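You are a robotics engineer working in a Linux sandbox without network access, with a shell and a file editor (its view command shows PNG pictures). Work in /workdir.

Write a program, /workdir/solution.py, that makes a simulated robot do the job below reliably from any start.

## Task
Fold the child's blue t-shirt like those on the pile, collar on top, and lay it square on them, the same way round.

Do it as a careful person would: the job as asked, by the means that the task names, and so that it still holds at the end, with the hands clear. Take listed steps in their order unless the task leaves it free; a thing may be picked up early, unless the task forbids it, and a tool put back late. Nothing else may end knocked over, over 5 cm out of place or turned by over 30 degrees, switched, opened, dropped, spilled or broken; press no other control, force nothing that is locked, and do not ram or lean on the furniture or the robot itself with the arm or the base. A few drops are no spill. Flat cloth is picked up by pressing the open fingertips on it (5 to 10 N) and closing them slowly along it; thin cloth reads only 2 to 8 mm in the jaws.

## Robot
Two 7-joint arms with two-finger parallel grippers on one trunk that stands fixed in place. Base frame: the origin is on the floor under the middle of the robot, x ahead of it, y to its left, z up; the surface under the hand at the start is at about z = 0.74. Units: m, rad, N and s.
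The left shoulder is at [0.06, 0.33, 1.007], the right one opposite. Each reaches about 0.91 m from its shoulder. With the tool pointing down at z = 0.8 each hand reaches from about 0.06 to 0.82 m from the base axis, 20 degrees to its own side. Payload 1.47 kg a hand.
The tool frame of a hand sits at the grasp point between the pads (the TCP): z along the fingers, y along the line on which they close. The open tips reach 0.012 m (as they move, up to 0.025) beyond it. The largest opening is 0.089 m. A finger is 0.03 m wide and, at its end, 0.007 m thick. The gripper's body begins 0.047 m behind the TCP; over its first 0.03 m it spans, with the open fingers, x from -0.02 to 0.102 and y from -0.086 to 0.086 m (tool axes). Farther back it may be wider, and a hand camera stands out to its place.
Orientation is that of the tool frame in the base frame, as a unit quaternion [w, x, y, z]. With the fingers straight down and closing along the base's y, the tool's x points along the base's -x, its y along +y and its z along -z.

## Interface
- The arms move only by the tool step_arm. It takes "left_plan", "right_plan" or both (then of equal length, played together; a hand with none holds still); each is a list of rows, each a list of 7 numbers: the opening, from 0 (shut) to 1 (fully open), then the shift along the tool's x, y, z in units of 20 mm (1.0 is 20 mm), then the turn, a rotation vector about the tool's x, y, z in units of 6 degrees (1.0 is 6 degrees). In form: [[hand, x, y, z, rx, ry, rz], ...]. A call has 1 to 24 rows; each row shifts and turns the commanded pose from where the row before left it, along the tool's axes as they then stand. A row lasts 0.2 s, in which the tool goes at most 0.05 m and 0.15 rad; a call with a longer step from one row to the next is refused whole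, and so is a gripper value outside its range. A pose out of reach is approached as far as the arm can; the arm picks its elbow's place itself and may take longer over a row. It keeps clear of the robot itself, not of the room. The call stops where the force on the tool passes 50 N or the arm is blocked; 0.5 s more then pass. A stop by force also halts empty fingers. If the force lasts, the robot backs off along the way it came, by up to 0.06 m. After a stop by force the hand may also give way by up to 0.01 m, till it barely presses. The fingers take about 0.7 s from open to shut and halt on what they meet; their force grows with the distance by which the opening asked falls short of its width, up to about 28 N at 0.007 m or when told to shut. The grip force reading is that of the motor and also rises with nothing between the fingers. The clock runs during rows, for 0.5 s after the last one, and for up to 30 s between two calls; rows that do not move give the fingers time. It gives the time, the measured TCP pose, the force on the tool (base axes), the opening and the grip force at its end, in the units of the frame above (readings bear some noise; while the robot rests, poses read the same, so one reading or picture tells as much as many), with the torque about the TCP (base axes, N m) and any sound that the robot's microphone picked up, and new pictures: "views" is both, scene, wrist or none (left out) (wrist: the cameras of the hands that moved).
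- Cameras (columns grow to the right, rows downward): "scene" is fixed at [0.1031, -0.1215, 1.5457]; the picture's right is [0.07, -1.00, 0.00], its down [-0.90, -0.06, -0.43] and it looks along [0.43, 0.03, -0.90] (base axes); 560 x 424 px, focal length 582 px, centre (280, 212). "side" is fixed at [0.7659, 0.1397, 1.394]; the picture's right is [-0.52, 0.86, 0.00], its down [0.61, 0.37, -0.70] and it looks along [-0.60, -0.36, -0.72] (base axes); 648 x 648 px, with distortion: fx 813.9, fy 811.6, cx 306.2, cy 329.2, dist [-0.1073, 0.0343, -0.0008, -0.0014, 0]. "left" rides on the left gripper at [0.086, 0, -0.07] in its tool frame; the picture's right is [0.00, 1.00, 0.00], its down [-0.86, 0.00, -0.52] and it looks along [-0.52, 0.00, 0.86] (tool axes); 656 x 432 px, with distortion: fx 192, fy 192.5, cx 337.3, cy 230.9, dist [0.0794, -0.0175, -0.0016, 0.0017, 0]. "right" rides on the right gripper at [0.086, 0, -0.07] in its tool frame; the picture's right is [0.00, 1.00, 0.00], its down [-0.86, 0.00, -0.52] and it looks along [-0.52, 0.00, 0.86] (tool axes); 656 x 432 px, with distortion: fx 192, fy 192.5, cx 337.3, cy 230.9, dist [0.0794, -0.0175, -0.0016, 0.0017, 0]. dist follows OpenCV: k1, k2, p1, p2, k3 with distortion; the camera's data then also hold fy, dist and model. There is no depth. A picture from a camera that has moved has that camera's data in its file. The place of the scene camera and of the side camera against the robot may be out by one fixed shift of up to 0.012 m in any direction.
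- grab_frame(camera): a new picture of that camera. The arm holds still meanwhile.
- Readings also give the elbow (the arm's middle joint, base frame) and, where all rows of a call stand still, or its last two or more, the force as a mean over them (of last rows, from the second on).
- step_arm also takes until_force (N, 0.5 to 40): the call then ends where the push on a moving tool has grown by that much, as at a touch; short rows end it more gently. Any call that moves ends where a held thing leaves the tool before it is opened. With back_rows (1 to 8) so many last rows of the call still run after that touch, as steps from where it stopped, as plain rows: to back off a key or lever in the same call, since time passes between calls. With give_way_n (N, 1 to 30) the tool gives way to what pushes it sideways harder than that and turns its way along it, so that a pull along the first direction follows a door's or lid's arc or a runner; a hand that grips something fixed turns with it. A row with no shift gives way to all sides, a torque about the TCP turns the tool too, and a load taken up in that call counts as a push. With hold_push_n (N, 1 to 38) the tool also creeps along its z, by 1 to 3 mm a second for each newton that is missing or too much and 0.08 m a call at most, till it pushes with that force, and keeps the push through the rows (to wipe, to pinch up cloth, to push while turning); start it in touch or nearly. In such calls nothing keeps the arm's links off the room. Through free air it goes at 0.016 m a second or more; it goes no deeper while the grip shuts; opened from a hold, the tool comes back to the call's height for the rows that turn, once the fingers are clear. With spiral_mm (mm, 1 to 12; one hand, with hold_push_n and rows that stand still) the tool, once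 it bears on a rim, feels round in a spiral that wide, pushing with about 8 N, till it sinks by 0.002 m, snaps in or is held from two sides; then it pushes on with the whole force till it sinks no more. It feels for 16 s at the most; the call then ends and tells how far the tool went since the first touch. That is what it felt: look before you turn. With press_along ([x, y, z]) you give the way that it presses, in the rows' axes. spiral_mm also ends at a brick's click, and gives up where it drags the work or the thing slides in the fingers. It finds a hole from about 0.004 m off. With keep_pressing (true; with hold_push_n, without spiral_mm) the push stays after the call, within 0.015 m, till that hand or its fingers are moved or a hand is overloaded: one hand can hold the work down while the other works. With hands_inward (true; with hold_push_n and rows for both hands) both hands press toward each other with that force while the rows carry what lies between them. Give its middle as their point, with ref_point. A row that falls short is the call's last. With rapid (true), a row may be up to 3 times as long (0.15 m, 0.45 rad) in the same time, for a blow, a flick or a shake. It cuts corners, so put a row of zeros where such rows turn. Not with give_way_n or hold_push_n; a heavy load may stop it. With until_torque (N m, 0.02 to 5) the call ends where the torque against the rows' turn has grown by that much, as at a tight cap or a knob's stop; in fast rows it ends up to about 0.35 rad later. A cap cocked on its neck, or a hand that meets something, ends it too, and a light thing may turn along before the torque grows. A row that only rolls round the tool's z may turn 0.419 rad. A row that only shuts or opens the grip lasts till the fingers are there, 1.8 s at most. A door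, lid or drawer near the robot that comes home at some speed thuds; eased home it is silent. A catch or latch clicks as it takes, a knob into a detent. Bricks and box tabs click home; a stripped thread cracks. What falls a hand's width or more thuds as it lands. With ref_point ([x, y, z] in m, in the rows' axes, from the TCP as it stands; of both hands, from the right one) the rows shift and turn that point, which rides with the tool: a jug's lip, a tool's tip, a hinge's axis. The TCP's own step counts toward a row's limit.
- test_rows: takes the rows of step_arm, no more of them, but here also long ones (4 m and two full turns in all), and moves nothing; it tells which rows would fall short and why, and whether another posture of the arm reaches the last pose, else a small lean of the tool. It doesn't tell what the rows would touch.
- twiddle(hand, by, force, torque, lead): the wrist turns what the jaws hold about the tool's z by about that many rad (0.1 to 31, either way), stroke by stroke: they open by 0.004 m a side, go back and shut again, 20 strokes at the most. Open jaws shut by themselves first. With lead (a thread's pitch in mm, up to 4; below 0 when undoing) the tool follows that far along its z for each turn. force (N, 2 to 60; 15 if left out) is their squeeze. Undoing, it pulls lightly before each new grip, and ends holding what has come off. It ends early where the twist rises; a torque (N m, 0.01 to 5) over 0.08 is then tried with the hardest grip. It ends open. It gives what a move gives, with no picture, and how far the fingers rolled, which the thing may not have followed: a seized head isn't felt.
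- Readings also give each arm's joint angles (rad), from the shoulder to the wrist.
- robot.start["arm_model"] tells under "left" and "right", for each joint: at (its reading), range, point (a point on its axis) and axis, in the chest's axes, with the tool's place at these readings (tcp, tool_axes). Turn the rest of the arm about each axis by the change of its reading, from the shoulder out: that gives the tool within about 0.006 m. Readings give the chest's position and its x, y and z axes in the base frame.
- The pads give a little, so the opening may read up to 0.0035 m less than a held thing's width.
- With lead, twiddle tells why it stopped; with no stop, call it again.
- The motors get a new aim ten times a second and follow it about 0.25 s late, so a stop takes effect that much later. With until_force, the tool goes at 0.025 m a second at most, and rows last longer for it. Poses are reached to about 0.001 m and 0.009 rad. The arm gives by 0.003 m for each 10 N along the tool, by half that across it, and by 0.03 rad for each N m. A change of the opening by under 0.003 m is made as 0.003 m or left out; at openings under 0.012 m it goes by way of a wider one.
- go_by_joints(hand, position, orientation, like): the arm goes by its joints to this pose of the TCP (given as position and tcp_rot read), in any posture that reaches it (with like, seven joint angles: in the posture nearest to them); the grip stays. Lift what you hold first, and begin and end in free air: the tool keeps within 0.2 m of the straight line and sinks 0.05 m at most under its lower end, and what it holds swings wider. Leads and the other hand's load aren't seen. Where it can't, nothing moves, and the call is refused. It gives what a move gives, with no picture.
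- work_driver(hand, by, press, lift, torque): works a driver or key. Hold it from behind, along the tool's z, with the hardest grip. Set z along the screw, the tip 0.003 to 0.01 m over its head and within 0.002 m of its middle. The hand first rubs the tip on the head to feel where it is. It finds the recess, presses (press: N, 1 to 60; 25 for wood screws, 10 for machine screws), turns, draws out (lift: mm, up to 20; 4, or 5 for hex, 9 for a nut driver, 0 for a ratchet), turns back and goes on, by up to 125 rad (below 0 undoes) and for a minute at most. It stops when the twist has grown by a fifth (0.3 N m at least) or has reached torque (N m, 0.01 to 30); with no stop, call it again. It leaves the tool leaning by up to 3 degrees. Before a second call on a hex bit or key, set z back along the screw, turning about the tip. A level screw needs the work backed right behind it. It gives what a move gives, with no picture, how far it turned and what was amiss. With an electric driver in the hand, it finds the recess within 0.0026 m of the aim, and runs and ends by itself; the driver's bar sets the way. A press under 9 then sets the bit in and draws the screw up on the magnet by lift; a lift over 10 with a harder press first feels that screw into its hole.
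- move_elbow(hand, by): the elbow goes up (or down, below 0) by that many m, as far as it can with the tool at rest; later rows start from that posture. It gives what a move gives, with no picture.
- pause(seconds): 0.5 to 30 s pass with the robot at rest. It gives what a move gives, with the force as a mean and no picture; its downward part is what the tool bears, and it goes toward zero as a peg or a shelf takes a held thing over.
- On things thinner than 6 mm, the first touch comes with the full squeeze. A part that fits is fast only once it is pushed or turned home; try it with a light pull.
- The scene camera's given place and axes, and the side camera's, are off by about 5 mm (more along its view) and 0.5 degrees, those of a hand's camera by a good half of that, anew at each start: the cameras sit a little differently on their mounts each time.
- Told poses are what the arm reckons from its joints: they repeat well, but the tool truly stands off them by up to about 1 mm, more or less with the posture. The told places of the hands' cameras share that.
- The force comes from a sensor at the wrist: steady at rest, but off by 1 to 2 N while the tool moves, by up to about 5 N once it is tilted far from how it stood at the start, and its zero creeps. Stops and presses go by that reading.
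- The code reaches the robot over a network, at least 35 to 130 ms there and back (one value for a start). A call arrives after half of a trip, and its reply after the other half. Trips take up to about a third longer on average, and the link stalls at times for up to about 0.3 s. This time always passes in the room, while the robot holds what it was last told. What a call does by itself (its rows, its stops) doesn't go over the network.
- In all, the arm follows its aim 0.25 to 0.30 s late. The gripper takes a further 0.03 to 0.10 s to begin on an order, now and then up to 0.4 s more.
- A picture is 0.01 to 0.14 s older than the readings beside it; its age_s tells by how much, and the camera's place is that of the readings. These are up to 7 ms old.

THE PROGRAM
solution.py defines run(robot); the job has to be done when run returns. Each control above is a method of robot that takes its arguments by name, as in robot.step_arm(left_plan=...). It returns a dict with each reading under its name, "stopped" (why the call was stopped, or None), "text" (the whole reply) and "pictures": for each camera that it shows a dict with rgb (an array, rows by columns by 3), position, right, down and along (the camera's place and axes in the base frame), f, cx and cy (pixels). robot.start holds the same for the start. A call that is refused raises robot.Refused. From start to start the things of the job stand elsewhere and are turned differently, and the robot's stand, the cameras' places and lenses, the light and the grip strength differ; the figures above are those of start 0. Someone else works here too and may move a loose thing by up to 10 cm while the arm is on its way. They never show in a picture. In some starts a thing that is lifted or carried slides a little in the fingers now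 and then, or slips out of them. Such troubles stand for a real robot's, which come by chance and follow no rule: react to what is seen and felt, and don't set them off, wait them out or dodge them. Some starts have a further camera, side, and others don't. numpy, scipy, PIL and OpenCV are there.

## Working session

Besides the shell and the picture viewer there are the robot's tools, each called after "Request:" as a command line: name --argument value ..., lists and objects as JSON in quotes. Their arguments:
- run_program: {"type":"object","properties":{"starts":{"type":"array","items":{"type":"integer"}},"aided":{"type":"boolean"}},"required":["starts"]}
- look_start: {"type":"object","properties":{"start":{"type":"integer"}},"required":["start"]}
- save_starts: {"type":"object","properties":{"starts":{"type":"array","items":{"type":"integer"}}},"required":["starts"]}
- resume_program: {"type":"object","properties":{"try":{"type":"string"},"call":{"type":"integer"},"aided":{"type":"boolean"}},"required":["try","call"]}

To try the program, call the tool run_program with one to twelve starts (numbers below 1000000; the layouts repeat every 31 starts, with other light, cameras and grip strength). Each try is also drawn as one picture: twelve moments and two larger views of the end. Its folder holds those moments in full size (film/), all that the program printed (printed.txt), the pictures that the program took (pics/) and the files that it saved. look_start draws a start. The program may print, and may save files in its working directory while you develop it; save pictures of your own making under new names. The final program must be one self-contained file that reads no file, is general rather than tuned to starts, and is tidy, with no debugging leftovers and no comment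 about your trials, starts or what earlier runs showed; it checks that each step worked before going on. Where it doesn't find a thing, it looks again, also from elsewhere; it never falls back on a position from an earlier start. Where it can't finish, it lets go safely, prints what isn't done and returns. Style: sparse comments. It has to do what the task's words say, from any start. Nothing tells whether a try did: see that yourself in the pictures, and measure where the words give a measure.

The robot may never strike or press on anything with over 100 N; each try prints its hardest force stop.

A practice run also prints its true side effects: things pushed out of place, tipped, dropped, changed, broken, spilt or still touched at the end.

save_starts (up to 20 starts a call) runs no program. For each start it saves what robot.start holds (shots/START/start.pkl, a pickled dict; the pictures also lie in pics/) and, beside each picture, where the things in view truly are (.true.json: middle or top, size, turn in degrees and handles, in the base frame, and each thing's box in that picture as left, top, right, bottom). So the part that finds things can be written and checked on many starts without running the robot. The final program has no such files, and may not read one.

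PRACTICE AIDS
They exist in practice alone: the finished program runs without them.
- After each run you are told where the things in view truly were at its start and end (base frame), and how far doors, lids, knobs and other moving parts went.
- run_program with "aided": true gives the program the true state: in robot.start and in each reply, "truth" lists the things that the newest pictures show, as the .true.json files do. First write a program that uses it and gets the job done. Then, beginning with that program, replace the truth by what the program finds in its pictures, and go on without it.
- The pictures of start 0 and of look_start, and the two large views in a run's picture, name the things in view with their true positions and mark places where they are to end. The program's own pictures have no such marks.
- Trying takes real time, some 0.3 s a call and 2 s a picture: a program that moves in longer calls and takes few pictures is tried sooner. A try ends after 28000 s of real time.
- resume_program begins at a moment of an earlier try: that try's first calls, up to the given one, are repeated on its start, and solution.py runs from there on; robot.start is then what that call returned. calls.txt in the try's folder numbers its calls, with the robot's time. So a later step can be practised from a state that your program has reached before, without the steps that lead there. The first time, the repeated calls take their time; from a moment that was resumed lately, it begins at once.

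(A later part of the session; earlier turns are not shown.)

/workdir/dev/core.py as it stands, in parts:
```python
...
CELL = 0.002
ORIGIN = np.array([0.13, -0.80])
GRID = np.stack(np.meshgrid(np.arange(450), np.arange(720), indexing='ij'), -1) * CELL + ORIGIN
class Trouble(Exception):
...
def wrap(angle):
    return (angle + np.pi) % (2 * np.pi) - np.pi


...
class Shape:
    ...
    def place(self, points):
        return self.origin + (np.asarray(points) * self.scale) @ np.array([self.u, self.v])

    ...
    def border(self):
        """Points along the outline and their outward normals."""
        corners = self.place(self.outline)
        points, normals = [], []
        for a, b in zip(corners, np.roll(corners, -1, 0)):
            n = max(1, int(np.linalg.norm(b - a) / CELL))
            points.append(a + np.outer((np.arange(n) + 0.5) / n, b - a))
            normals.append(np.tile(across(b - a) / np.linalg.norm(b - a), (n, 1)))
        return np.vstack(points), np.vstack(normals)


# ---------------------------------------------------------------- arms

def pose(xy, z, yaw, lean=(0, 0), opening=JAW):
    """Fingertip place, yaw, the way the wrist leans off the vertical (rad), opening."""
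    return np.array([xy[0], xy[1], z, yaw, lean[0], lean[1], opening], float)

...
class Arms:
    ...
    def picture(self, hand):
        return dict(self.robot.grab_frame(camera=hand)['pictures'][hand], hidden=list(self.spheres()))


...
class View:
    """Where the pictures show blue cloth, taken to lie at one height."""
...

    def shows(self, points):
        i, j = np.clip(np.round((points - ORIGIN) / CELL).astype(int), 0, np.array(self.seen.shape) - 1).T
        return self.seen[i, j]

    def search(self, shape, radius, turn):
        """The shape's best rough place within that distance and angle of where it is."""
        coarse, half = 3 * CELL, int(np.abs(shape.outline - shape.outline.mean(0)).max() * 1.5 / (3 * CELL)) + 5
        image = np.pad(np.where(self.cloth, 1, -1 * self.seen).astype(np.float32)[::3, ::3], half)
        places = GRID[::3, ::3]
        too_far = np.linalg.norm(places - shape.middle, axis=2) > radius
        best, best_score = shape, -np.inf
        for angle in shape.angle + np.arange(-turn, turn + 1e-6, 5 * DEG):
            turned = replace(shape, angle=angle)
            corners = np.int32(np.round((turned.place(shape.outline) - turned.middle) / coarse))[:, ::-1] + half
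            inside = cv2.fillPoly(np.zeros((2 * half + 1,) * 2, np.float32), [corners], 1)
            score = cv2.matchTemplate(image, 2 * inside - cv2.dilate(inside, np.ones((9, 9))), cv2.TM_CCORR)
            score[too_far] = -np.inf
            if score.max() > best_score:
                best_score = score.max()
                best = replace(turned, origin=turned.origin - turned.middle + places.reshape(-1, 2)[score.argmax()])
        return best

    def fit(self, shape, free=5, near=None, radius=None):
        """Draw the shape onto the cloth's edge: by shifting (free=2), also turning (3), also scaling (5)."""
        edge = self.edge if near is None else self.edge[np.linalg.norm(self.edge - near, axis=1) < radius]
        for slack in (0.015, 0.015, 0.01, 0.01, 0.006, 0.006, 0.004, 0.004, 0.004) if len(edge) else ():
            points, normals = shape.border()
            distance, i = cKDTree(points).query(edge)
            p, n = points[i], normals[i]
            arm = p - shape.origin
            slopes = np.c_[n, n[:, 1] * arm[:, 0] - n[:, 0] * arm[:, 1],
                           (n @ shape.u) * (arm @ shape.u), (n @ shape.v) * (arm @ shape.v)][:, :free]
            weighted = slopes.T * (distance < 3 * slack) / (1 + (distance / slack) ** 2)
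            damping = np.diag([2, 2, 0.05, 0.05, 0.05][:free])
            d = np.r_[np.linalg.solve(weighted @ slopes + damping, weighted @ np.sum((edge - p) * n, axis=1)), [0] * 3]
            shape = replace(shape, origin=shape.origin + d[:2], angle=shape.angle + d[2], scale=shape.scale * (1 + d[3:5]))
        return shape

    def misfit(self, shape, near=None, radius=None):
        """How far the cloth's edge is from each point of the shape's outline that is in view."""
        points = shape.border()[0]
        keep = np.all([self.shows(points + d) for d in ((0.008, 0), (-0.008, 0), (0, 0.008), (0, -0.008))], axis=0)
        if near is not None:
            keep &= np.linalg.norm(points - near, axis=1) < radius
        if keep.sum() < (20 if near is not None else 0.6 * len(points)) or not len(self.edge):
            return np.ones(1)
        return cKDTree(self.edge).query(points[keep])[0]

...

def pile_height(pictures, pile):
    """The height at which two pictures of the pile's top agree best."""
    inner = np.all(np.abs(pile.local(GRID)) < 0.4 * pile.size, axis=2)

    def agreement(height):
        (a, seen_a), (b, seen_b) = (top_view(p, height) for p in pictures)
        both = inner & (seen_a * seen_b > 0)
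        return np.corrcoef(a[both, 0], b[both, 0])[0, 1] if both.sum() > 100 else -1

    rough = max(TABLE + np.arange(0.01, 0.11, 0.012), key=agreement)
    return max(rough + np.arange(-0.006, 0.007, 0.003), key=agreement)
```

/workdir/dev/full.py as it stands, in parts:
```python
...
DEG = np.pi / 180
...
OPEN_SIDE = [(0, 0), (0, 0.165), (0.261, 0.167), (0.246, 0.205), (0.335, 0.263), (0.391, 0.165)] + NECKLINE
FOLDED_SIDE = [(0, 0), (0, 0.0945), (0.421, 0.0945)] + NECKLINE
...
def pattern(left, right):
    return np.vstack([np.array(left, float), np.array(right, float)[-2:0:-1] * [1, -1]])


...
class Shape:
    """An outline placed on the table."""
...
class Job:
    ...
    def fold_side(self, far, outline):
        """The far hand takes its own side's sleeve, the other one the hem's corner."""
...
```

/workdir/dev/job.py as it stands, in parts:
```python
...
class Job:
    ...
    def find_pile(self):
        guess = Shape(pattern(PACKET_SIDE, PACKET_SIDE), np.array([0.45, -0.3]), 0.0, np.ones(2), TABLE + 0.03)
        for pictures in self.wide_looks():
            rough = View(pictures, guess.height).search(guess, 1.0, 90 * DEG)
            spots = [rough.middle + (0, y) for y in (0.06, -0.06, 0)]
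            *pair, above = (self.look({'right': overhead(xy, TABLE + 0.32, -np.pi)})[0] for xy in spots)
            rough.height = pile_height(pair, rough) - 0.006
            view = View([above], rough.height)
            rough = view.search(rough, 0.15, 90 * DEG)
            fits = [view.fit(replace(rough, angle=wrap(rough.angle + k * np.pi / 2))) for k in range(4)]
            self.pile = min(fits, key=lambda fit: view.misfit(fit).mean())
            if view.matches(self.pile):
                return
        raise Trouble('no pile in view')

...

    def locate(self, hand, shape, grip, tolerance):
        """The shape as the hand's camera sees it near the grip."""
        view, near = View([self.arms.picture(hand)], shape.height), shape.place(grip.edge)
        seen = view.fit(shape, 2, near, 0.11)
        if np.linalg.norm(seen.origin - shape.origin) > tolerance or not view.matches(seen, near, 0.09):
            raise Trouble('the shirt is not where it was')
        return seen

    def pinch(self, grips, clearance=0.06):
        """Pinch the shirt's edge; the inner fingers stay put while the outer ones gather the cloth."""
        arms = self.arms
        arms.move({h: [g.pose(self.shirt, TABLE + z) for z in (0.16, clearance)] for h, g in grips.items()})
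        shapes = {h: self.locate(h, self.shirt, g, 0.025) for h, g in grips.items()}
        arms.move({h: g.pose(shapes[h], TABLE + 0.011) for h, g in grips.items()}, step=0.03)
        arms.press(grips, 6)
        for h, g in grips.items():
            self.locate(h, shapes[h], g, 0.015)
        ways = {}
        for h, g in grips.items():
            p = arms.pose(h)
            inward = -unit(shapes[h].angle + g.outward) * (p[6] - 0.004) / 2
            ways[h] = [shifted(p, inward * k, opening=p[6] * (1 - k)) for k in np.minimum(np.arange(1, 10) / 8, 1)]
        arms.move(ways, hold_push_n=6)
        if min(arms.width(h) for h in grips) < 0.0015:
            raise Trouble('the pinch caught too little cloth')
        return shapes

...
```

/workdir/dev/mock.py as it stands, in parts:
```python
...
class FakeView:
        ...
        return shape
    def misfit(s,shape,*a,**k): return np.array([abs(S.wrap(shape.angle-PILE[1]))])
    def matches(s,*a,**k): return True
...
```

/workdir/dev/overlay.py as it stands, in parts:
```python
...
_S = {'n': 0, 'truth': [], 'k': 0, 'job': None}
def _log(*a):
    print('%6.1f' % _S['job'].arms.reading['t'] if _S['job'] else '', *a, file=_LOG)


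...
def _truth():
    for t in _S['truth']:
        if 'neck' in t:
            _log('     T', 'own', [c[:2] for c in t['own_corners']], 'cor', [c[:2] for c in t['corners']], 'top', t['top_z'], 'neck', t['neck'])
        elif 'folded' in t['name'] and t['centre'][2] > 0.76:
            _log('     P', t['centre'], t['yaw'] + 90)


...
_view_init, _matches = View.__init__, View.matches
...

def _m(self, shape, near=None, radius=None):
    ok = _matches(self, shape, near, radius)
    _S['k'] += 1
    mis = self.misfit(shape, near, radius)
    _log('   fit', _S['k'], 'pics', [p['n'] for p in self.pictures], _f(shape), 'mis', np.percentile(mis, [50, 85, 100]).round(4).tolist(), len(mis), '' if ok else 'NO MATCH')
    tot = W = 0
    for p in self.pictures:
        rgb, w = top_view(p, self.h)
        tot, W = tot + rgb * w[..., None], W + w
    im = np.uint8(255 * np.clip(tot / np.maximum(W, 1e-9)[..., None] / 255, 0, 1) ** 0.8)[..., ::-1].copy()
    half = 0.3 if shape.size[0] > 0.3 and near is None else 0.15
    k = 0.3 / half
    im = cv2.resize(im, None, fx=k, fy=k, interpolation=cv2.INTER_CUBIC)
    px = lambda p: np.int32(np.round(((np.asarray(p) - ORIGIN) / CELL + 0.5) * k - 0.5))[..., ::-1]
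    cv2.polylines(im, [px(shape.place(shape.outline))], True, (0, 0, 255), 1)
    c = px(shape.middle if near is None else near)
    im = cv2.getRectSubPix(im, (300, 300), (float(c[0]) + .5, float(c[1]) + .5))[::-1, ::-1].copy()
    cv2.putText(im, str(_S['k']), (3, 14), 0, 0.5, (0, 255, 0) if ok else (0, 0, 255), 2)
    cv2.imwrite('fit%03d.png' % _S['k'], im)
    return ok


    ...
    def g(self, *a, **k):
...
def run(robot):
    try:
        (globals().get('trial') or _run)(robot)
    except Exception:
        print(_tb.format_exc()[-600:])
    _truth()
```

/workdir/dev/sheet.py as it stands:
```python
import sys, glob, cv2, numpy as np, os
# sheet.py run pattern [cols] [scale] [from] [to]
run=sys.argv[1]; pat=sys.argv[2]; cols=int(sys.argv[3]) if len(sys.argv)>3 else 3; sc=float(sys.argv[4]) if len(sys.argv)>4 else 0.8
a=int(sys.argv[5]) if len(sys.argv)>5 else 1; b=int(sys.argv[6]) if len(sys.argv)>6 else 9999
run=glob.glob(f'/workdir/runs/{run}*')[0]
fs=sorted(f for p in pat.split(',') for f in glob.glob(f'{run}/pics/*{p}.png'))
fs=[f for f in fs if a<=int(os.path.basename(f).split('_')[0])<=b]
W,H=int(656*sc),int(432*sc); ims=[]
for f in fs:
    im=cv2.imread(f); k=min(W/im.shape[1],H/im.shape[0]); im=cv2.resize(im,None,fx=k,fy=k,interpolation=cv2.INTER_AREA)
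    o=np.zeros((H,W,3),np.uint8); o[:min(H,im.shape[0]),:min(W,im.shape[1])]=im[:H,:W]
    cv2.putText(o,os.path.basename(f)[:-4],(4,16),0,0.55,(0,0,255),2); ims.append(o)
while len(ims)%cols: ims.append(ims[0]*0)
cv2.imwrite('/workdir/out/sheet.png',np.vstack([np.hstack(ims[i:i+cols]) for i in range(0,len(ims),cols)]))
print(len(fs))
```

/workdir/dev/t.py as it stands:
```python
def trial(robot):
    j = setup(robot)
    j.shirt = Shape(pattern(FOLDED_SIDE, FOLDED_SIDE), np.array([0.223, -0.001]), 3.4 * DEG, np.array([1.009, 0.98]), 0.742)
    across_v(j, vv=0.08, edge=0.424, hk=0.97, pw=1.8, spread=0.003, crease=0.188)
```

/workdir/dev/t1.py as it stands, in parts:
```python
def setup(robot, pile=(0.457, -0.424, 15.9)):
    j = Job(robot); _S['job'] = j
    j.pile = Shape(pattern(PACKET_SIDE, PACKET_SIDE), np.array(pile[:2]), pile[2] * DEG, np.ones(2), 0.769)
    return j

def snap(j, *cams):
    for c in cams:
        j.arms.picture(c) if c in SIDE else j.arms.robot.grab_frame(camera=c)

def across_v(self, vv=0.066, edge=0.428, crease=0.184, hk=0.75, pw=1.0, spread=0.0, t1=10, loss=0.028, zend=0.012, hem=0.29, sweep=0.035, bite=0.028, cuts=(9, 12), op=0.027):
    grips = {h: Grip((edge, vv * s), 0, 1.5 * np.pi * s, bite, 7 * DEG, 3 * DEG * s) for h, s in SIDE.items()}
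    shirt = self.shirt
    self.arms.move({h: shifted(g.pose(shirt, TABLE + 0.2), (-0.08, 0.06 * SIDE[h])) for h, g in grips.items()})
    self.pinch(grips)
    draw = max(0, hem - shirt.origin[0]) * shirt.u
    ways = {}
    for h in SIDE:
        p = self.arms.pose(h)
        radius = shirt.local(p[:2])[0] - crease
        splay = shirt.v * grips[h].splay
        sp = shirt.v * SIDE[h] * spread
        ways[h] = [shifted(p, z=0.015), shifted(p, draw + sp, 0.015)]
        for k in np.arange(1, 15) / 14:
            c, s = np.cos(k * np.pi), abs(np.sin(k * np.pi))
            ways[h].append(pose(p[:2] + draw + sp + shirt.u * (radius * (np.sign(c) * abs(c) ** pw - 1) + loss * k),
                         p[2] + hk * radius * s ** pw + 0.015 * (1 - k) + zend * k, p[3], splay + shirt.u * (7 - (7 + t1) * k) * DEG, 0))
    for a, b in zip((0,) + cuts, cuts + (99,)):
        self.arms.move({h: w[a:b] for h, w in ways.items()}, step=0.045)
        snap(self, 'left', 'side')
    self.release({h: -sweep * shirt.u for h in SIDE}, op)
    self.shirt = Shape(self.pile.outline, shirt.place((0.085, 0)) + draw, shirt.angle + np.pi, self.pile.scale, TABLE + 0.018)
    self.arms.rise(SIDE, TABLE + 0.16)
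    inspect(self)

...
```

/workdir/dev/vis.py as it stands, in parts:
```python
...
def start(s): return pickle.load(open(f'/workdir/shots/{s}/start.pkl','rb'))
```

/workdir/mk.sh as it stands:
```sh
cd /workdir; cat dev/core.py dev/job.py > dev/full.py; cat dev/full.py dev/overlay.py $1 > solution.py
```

View /workdir/out/f.png

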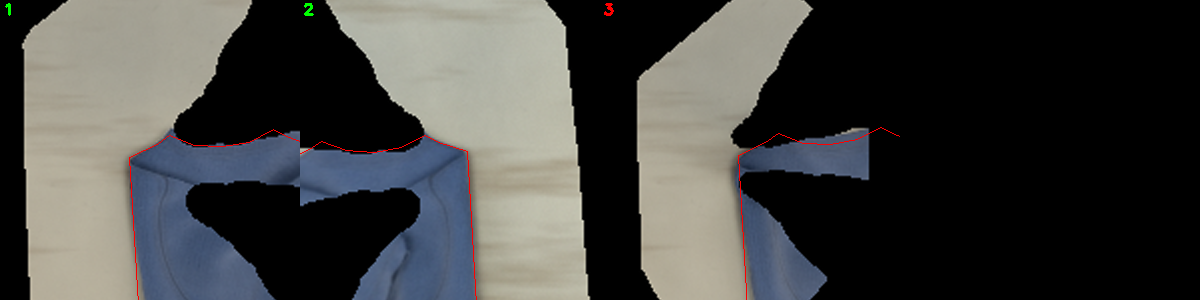

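```bash
cd /workdir; python - <<'E'
s=open('dev/core.py').read()
a=s.index("    def shows(self, points):"); b=s.index("    def search(")
s=s[:a]+s[b:]
a=s.index("    def misfit("); b=s.index("def pile_height")
s=s[:a]+'''    def misfit(self, shape, margin, near=None):
        """The share of a band along the outline, that margin away from it, which shows the wrong thing."""
        depth = shape.depth()
        band = self.seen & (np.abs(depth) > margin) & (np.abs(depth) < margin + 0.012)
        if near is not None:
            band &= np.linalg.norm(GRID - near, axis=2) < 0.11
        if band.sum() < (150 if near is not None else 2.5 * len(shape.border()[0]) * 2):
            return 1.0
        return np.mean(self.cloth[band] != (depth[band] > 0))

    def matches(self, shape, near=None):
        return self.misfit(shape, 0.01, near) < 0.05

    def find(self, shape, radius, turn, free=5):
        found = self.fit(self.search(shape, radius, turn), free)
        return found if self.matches(found) and np.abs(found.scale - 1).max() < 0.2 else None


'''+s[b:]
s=s.replace('''        return np.vstack(points), np.vstack(normals)
''','''        return np.vstack(points), np.vstack(normals)

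    def depth(self):
        """How far inside the outline each cell of the grid lies (below 0: outside)."""
        corners = np.int32(np.round((self.place(self.outline) - ORIGIN) / CELL))[:, ::-1]
        inside = cv2.fillPoly(np.zeros(GRID.shape[:2], np.uint8), [corners], 1)
        return CELL * (cv2.distanceTransform(inside, cv2.DIST_L2, 3) - cv2.distanceTransform(1 - inside, cv2.DIST_L2, 3))
''')
s=s.replace("2.5 * len(shape.border()[0]) * 2","6 * len(shape.border()[0])")
s=s.replace("near=None, radius=None):\n        \"\"\"Draw","near=None):\n        \"\"\"Draw").replace("axis=1) < radius]\n        for slack","axis=1) < 0.11]\n        for slack")
open('dev/core.py','w').write(s)
s=open('dev/job.py').read()
s=s.replace("view.misfit(fit).mean()","view.misfit(fit, 0)")
a=s.index("    def locate("); b=s.index("    def pinch(")
s=s[:a]+'''    def locate(self, hand, shape, grip):
        """The shape as the hand's camera sees it near the grip."""
        view, near = View([self.arms.picture(hand)], shape.height), shape.place(grip.edge)
        seen = view.fit(shape, 2, near)
        if np.linalg.norm(seen.origin - shape.origin) > 0.025 or not view.matches(seen, near):
            raise Trouble('the shirt is not where it was')
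        return seen

'''+s[b:]
s=s.replace("self.locate(h, self.shirt, g, 0.025)","self.locate(h, self.shirt, g)")
s=s.replace("""        for h, g in grips.items():
            self.locate(h, shapes[h], g, 0.015)
""","""        if not all(View([arms.picture(h)], shapes[h].height).matches(shapes[h], shapes[h].place(g.edge)) for h, g in grips.items()):
            raise Trouble('the shirt has moved from under the fingers')
""")
open('dev/job.py','w').write(s)
s=open('dev/overlay.py').read()
s=s.replace("def _m(self, shape, near=None, radius=None):\n    ok = _matches(self, shape, near, radius)","def _m(self, shape, near=None):\n    ok = _matches(self, shape, near)")
s=s.replace("mis = self.misfit(shape, near, radius)","mis = [round(float(self.misfit(shape, m, near)), 3) for m in (0, 0.005, 0.01)]").replace("np.percentile(mis, [50, 85, 100]).round(4).tolist(), len(mis)","mis")
s=s.replace("print(_tb.format_exc()[-600:])","print(_tb.format_exc()[-250:]); _log(_tb.format_exc())")
open('dev/overlay.py','w').write(s)
s=open('dev/mock.py').read()
s=s.replace("return np.array([abs(S.wrap(shape.angle-PILE[1]))])","return abs(S.wrap(shape.angle-PILE[1]))")
open('dev/mock.py','w').write(s)
E
sh mk.sh "dev/t1.py dev/t.py"
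```

```text
(no output)
```

Request:
resume_program --try "018_start12" --call 60 --aided true

```text
start 12: the program ran to its end; ended at 111 s after 25 calls; force stops 0; side effects: none; picture: runs/020_start12/film.png
truly, at the start (base frame, m): small blue t-shirt middle [0.475, 0.057, 0.742], its own corners (two of the hem, then the upper outer ends) [[0.242, -0.108, 0.742], [0.245, 0.225, 0.742], [0.592, 0.309, 0.743], [0.588, -0.196, 0.743]], the middle of its top edge [0.678, 0.056, 0.742], 100% lying open; folded blue t-shirt middle [0.458, -0.428, 0.771], turned -75.0 degrees; folded blue t-shirt middle [0.468, -0.415, 0.75], turned -77.0 degrees
truly, at the end (base frame, m): small blue t-shirt middle [0.377, 0.002, 0.752], its own corners (two of the hem, then the upper outer ends) [[0.295, -0.071, 0.749], [0.284, 0.034, 0.749], [0.333, 0.054, 0.749], [0.357, 0.0, 0.745]], the middle of its top edge [0.265, 0.005, 0.744], 32% lying open; wash basket middle [0.62, 0.56, 0.782], turned -90.0 degrees
```

```bash
cd /workdir; cat runs/020_start12/log.txt | cut -c1-200; ls runs/020_start12/pics | grep png | tr '\n' ' '; python dev/sheet.py 020 left,right,side 3 0.8 5
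```

```text
  89.8    fit 1 pics [1] (0.220 0.005) 3.4 size 0.444 0.185 h 0.742 mis [0.073, 0.0, 0.0] 
  89.8    fit 2 pics [2] (0.224 -0.003) 3.4 size 0.444 0.185 h 0.742 mis [0.042, 0.0, 0.0] 
  92.9       call 6 l tip [0.634, 0.109, 0.745] F [-0.3, 0.8, 5.4] w 0.0382 r tip [0.647, -0.055, 0.742] F [-0.5, -0.1, 4.7] w 0.0382 
  92.9    fit 3 pics [3] (0.220 0.005) 3.4 size 0.444 0.185 h 0.742 mis [0.182, 0.022, 0.0] 
  92.9    fit 4 pics [4] (0.224 -0.003) 3.4 size 0.444 0.185 h 0.742 mis [0.092, 0.005, 0.0] 
  96.0       call 9 l tip [0.618, 0.107, 0.746] F [1.1, -0.1, 4.9] w 0.0055 r tip [0.631, -0.056, 0.744] F [0.4, -0.5, 5.7] w 0.0031 
 100.1       call 10 l tip [0.485, 0.101, 0.961] F [-0.2, -0.5, -0.2] w 0.0047 r tip [0.495, -0.067, 0.963] F [-0.1, 0.7, -0.2] w 0.0031 
 101.7       call 12 l tip [0.402, 0.098, 0.892] F [-0.1, -0.8, 0.1] w 0.0047 r tip [0.409, -0.072, 0.891] F [-0.5, 0.6, -0.2] w 0.0031 
 103.9       call 14 l tip [0.288, 0.091, 0.758] F [-0.1, -1.0, 0.6] w 0.0051 r tip [0.296, -0.079, 0.756] F [0.0, 1.1, 1.8] w 0.0031 
 110.3      T own [[0.295, -0.071], [0.284, 0.034], [0.333, 0.054], [0.357, 0.0]] cor [[0.274, 0.106], [0.294, -0.119], [0.483, -0.1], [0.467, 0.113]] top 0.772 neck [0.265, 0.005, 0.744]
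 110.3    fit 5 pics [10] (0.373 0.000) 185.3 size 0.207 0.218 h 0.758 mis [0.078, 0.011, 0.001] 
 110.3      T own [[0.295, -0.071], [0.284, 0.034], [0.333, 0.054], [0.357, 0.0]] cor [[0.274, 0.106], [0.294, -0.119], [0.483, -0.1], [0.467, 0.113]] top 0.772 neck [0.265, 0.005, 0.744]
078_left.png 079_right.png 083_left.png 084_right.png 088_left.png 089_side.png 091_left.png 092_side.png 094_left.png 095_side.png 100_left.png 101_right.png 102_side.png 103_right.png 14
```

View /workdir/out/sheet.png

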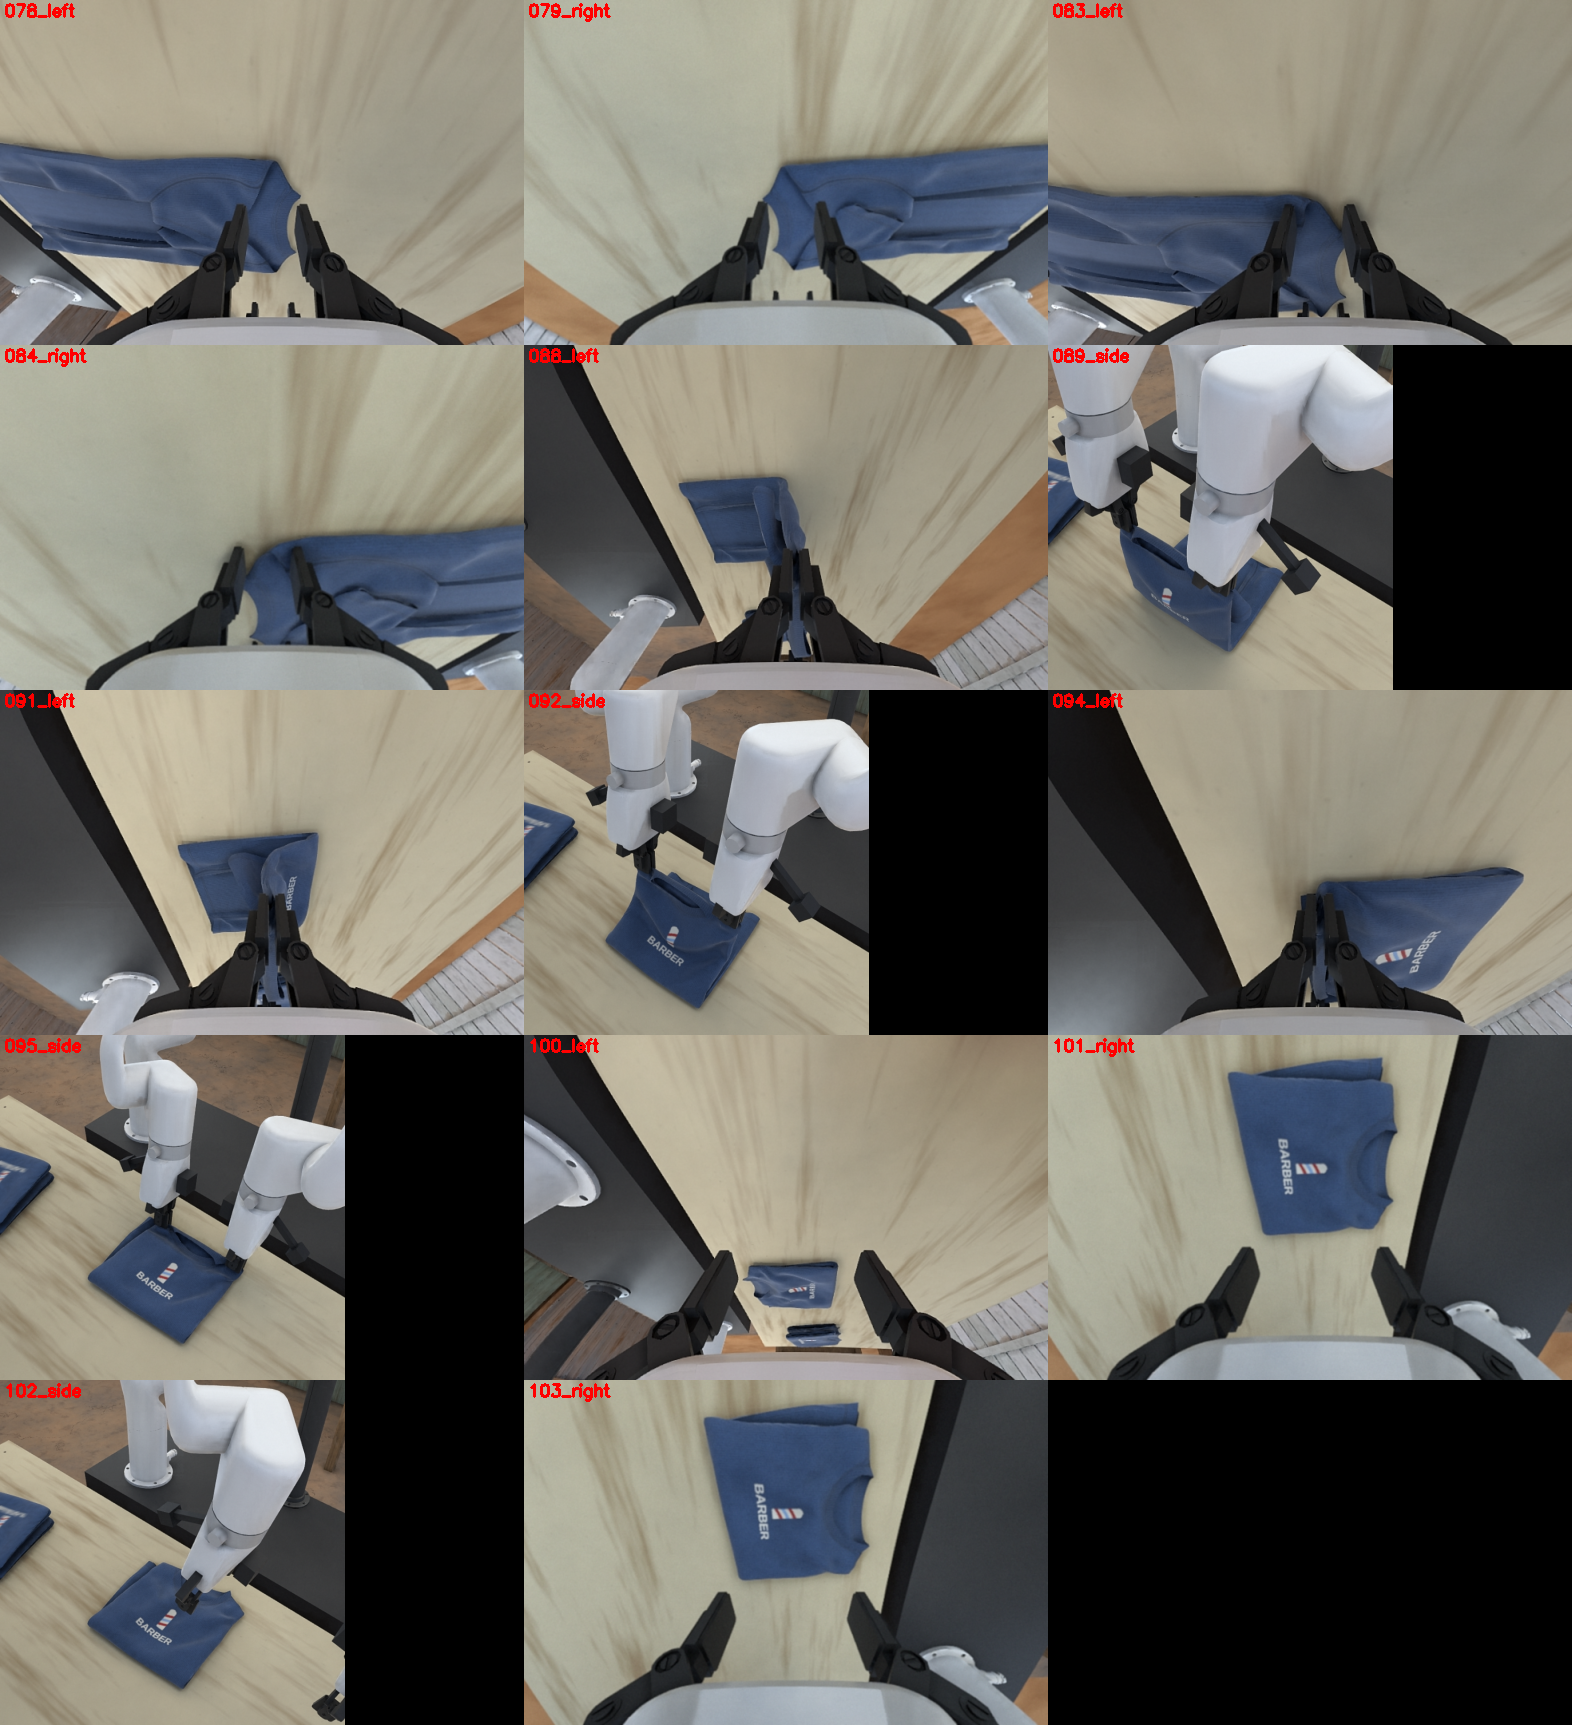

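```bash
cd /workdir; python - <<'E'
s=open('dev/t1.py').read()
s=s.replace("snap(self, 'left', 'side')\n","snap(self, 'left'); _truth()\n")
open('dev/t1.py','w').write(s)
s=open('dev/overlay.py').read()
s=s.replace("""        elif 'folded' in t['name'] and t['centre'][2] > 0.76:""","""        elif 'folded' in t['name'] and t['centre'][2] > 0.76 and _S.get('P') != t['centre']:
            _S['P'] = t['centre']""")
open('dev/overlay.py','w').write(s)
E
cat > dev/t.py <<'E'
def trial(robot):
    j = setup(robot)
    j.shirt = Shape(pattern(FOLDED_SIDE, FOLDED_SIDE), np.array([0.223, -0.001]), 3.4 * DEG, np.array([1.009, 0.98]), 0.742)
    across_v(j, vv=0.074, edge=0.426, hk=0.94, pw=1.6, spread=0.003, crease=0.18, cuts=(1, 2, 5, 9, 11, 13, 16))
E
sh mk.sh "dev/t1.py dev/t.py"
```

```text
(no output)
```

Request:
resume_program --try "018_start12" --call 60 --aided true

```text
start 12: the program ran to its end; ended at 108 s after 23 calls; force stops 0; side effects: child tee is still touched; picture: runs/021_start12/film.png
truly, at the start (base frame, m): small blue t-shirt middle [0.475, 0.057, 0.742], its own corners (two of the hem, then the upper outer ends) [[0.242, -0.108, 0.742], [0.245, 0.225, 0.742], [0.592, 0.309, 0.743], [0.588, -0.196, 0.743]], the middle of its top edge [0.678, 0.056, 0.742], 100% lying open; folded blue t-shirt middle [0.458, -0.428, 0.771], turned -75.0 degrees; folded blue t-shirt middle [0.468, -0.415, 0.75], turned -77.0 degrees
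truly, at the end (base frame, m): small blue t-shirt middle [0.371, 0.001, 0.752], its own corners (two of the hem, then the upper outer ends) [[0.305, -0.072, 0.747], [0.295, 0.035, 0.746], [0.323, 0.049, 0.748], [0.355, 0.012, 0.751]], the middle of its top edge [0.277, 0.007, 0.763], 31% lying open; folded blue t-shirt middle [0.468, -0.415, 0.75], turned -77.0 degrees; folded blue t-shirt middle [0.458, -0.428, 0.771], turned -75.0 degrees
solution.py", line 157, in within_reach
    way = unit(p[3]) if level else p[:2] - self.shoulder[hand][:2]
                                   ~~~~~~^~~~~~~~~~~~~~~~~~~~~~~~~
ValueError: operands could not be broadcast together with shapes (0,) (2,)
```

```bash
cd /workdir; grep -v fit runs/021_start12/log.txt | cut -c1-200;  python dev/sheet.py 021 left,right,side 4 0.6 85
```

```text
  93.0       call 6 l tip [0.637, 0.103, 0.744] F [0.2, 0.8, 5.9] w 0.0382 r tip [0.649, -0.049, 0.742] F [-0.6, -0.5, 4.3] w 0.0382 
  96.1       call 9 l tip [0.62, 0.1, 0.745] F [1.5, -0.2, 5.3] w 0.0051 r tip [0.633, -0.05, 0.744] F [1.5, 0.6, 5.7] w 0.0062 
  97.5       call 10 l tip [0.618, 0.102, 0.756] F [-0.2, -1.0, 0.0] w 0.0027 r tip [0.63, -0.05, 0.754] F [-0.3, 0.6, -0.1] w 0.0031 
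  97.5      T own [[0.238, -0.052], [0.24, 0.054], [0.571, -0.015], [0.561, 0.054]] cor [[0.231, 0.107], [0.235, -0.1], [0.633, -0.073], [0.622, 0.124]] top 0.767 neck [0.628, 0.027, 0.758]
  97.5      P [0.458, -0.428, 0.771] 15.0
  98.8       call 12 l tip [0.687, 0.107, 0.76] F [-0.1, -1.7, 0.1] w 0.0027 r tip [0.7, -0.049, 0.759] F [-0.6, 1.3, -0.3] w 0.0031 
  98.8      T own [[0.307, -0.071], [0.298, 0.035], [0.639, -0.013], [0.627, 0.054]] cor [[0.284, 0.087], [0.306, -0.119], [0.703, -0.072], [0.69, 0.129]] top 0.77 neck [0.697, 0.03, 0.762]
 101.2       call 14 l tip [0.62, 0.104, 0.858] F [-0.2, -1.4, -0.5] w 0.0027 r tip [0.632, -0.053, 0.858] F [-0.3, 1.1, -0.3] w 0.0031 
 101.2      T own [[0.307, -0.071], [0.298, 0.035], [0.598, -0.014], [0.597, 0.053]] cor [[0.284, 0.087], [0.306, -0.119], [0.635, -0.075], [0.625, 0.125]] top 0.868 neck [0.63, 0.027, 0.86]
 103.2       call 16 l tip [0.479, 0.095, 0.967] F [-0.2, -1.2, 0.0] w 0.0027 r tip [0.488, -0.062, 0.97] F [-0.2, 1.0, -0.1] w 0.0031 
 103.2      T own [[0.307, -0.071], [0.297, 0.036], [0.43, 0.027], [0.477, -0.007]] cor [[0.284, 0.087], [0.306, -0.12], [0.494, -0.101], [0.485, 0.116]] top 0.981 neck [0.487, 0.018, 0.972]
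 105.2       call 18 l tip [0.425, 0.092, 0.936] F [0.1, -1.4, -0.1] w 0.0027 r tip [0.434, -0.066, 0.937] F [-0.4, 1.4, -0.2] w 0.0031 
 105.2      T own [[0.307, -0.072], [0.297, 0.036], [0.366, 0.059], [0.432, -0.002]] cor [[0.284, 0.088], [0.306, -0.12], [0.497, -0.102], [0.488, 0.111]] top 0.948 neck [0.433, 0.015, 0.94]
 106.7       call 20 l tip [0.338, 0.086, 0.856] F [-0.4, -1.2, 0.0] w 0.0027 r tip [0.343, -0.071, 0.856] F [-0.3, 0.9, 0.0] w 0.0031 
 106.7      T own [[0.307, -0.072], [0.297, 0.037], [0.324, 0.051], [0.361, 0.009]] cor [[0.284, 0.088], [0.306, -0.12], [0.494, -0.101], [0.478, 0.109]] top 0.868 neck [0.344, 0.009, 0.86]
 108.3       call 22 l tip [0.27, 0.083, 0.758] F [0.3, -1.7, 0.7] w 0.0027 r tip [0.277, -0.074, 0.756] F [0.0, 1.3, 0.8] w 0.0035 
 108.3      T own [[0.305, -0.072], [0.295, 0.035], [0.323, 0.049], [0.355, 0.012]] cor [[0.268, 0.102], [0.305, -0.12], [0.481, -0.102], [0.465, 0.107]] top 0.772 neck [0.277, 0.007, 0.763]
 108.3 Traceback (most recent call last):
  File "solution.py", line 681, in run
    (globals().get('trial') or _run)(robot)
    ~~~~~~~~~~~~~~~~~~~~~~~~~~~~~~~~^^^^^^^
  File "solution.py", line 728, in trial
    across_v(j, vv=0.074, edge=0.426, hk=0.94, pw=1.6, spread=0.003, crease=0.18, cuts=(1, 2, 5, 9, 11, 13, 16))
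    ~~~~~~~~^^^^^^^^^^^^^^^^^^^^^^^^^^^^^^^^^^^^^^^^^^^^^^^^^^^^^^^^^^^^^^^^^^^^^^^^^^^^^^^^^^^^^^^^^^^^^^^^^^^^
  File "solution.py", line 712, in across_v
    self.arms.move({h: w[a:b] for h, w in ways.items()}, step=0.045)
    ~~~~~~~~~~~~~~^^^^^^^^^^^^^^^^^^^^^^^^^^^^^^^^^^^^^^^^^^^^^^^^^^
  File "solution.py", line 184, in move
    ways = {h: [self.pose(h)] + [self.within_reach(h, p, level) for p in np.atleast_2d(w)] for h, w in ways.items()}
                                 ~~~~~~~~~~~~~~~~~^^^^^^^^^^^^^
  File "solution.py", line 157, in within_reach
    way = unit(p[3]) if level else p[:2] - self.shoulder[hand][:2]
                                   ~~~~~~^~~~~~~~~~~~~~~~~~~~~~~~~
ValueError: operands could not be broadcast together with shapes (0,) (2,) 

 108.3      T own [[0.305, -0.072], [0.295, 0.035], [0.323, 0.049], [0.355, 0.012]] cor [[0.268, 0.102], [0.305, -0.12], [0.481, -0.102], [0.465, 0.107]] top 0.772 neck [0.277, 0.007, 0.763]
7
```

View /workdir/out/sheet.png

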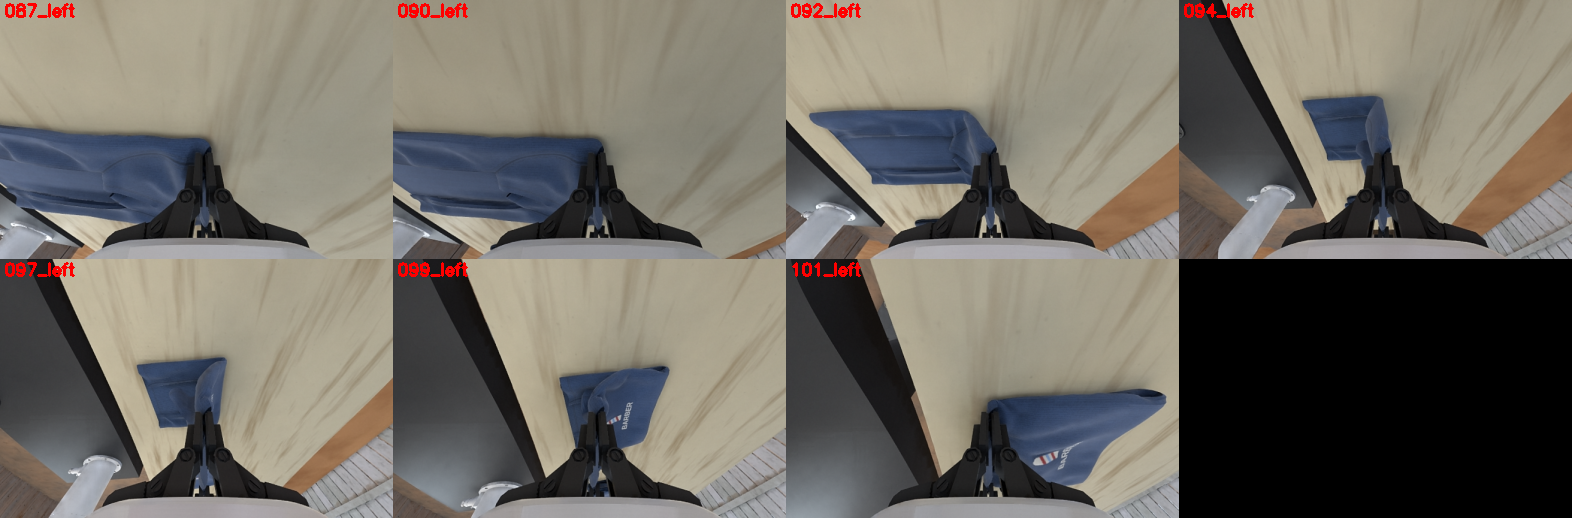

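```bash
cd /workdir; cat > dev/t.py <<'E'
def trial(robot):
    j = setup(robot, (0.341, -0.431, 3))
    j.shirt = Shape(pattern(OPEN_SIDE, OPEN_SIDE), np.array([0.260, -0.002]), 11.3 * DEG, np.array([1.004, 0.99]), 0.742)
    _log(robot.start['text'][:900])
    j.fold_side('right', pattern(OPEN_SIDE, FOLDED_SIDE))
E
sh mk.sh "dev/t1.py dev/t.py"
```

```text
(no output)
```

Request:
resume_program --try "018_start18" --call 20 --aided true

```text
start 18: the program ran to its end; ended at 28 s after 1 calls; force stops 0; side effects: none; picture: runs/022_start18/film.png
truly, at the start (base frame, m): small blue t-shirt middle [0.484, 0.046, 0.742], its own corners (two of the hem, then the upper outer ends) [[0.288, -0.161, 0.742], [0.225, 0.166, 0.742], [0.549, 0.316, 0.743], [0.645, -0.18, 0.743]], the middle of its top edge [0.683, 0.085, 0.742], 100% lying open; folded blue t-shirt middle [0.341, -0.431, 0.771], turned -87.0 degrees; folded blue t-shirt middle [0.352, -0.425, 0.75], turned -90.0 degrees; wash basket middle [0.62, 0.56, 0.782], turned -90.0 degrees
truly, at the end (base frame, m): small blue t-shirt middle [0.484, 0.046, 0.742], its own corners (two of the hem, then the upper outer ends) [[0.288, -0.161, 0.742], [0.225, 0.166, 0.742], [0.549, 0.316, 0.743], [0.645, -0.18, 0.743]], the middle of its top edge [0.683, 0.085, 0.742], 100% lying open; folded blue t-shirt middle [0.341, -0.431, 0.771], turned -87.0 degrees; folded blue t-shirt middle [0.352, -0.425, 0.75], turned -90.0 degrees
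~~~~~^^^^^^^^^^^^^^^^^^^^^^^^^^^^^^^^^^^^^^^^^^^^^^^^^^^^^^^^^^^^^^^^^^^^^^^^^^^^^^^^^^^^^^^^^^^
  File "solution.py", line 197, in move
    raise Trouble(f'the {h} hand fell short of its aim')
<run_path>.Trouble: the left hand fell short of its aim
```

```bash
cd /workdir; grep -v "fit\|force\|torque\|chest" runs/022_start18/log.txt | cut -c1-400 | head -40
```

```text
  24.9 t: 24.9
left_position: [0.4621, 0.2317, 1.0923]
left_tcp_rot: [-0.002, 0.993, -0.001, 0.117]
left_grip_width: 0.0887
left_joint angles: [0.908, -0.469, -0.497, 2.131, -0.337, 1.229, 0.515]
left_elbow: [0.024, 0.4172, 1.2889]
right_position: [0.4613, -0.1492, 1.092]
right_tcp_rot: [0.0, 0.994, 0.0, 0.111]
right_grip_width: 0.0887
right_joint angles: [1.166, -0.358, -0.574, 2.032, -0.337, 1.243, 0.686]
right_elbow: [0.0619, -0.398, 1.2969]
left joints allow a turn about the tool's z of: [4.189, -2.793]
right joints allow a turn about the tool's z of: [2.443, -4.363]
  24.9 > fold_side right
  27.7 !! fold_side the left hand fell short of its aim
  27.7 t: 27.7
left_position: [0.3303, -0.0997, 0.9498]
left_tcp_rot: [-0.043, 0.995, 0.087, 0.009]
left_grip_width: 0.0395
left_joint angles: [1.103, 0.194, -0.079, 1.84, -0.042, 1.178, 1.218]
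left_elbow: [0.1122, 0.2361, 1.284]
left hand out of reach, approached as far as the arm can: row 11 (row 11: the arm would meet the other arm; short by 0.026 m and 0.017 rad)
right_position: [0.6308, -0.1745, 0.9401]
right_tcp_rot: [-0.048, 0.985, 0.167, -0.001]
right_grip_width: 0.0395
right_joint angles: [0.803, 0.538, -0.742, 1.536, 0.476, 1.236, -0.372]
right_elbow: [0.2131, -0.2231, 1.239]
left joints allow a turn about the tool's z of: [4.363, -1.92]
right joints allow a turn about the tool's z of: [0.0, -2.793]
  27.7 Traceback (most recent call last):
  File "solution.py", line 681, in run
    (globals().get('trial') or _run)(robot)
    ~~~~~~~~~~~~~~~~~~~~~~~~~~~~~~~~^^^^^^^
  File "solution.py", line 729, in trial
    j.fold_side('right', pattern(OPEN_SIDE, FOLDED_SIDE))
    ~~~~~~~~~~~^^^^^^^^^^^^^^^^^^^^^^^^^^^^^^^^^^^^^^^^^^
  File "solution.py", line 646, in g
    out = f(self, *a, **k)
  File "solution.py", line 482, in fold_side
    for h, shape in self.pinch(grips).items():
```

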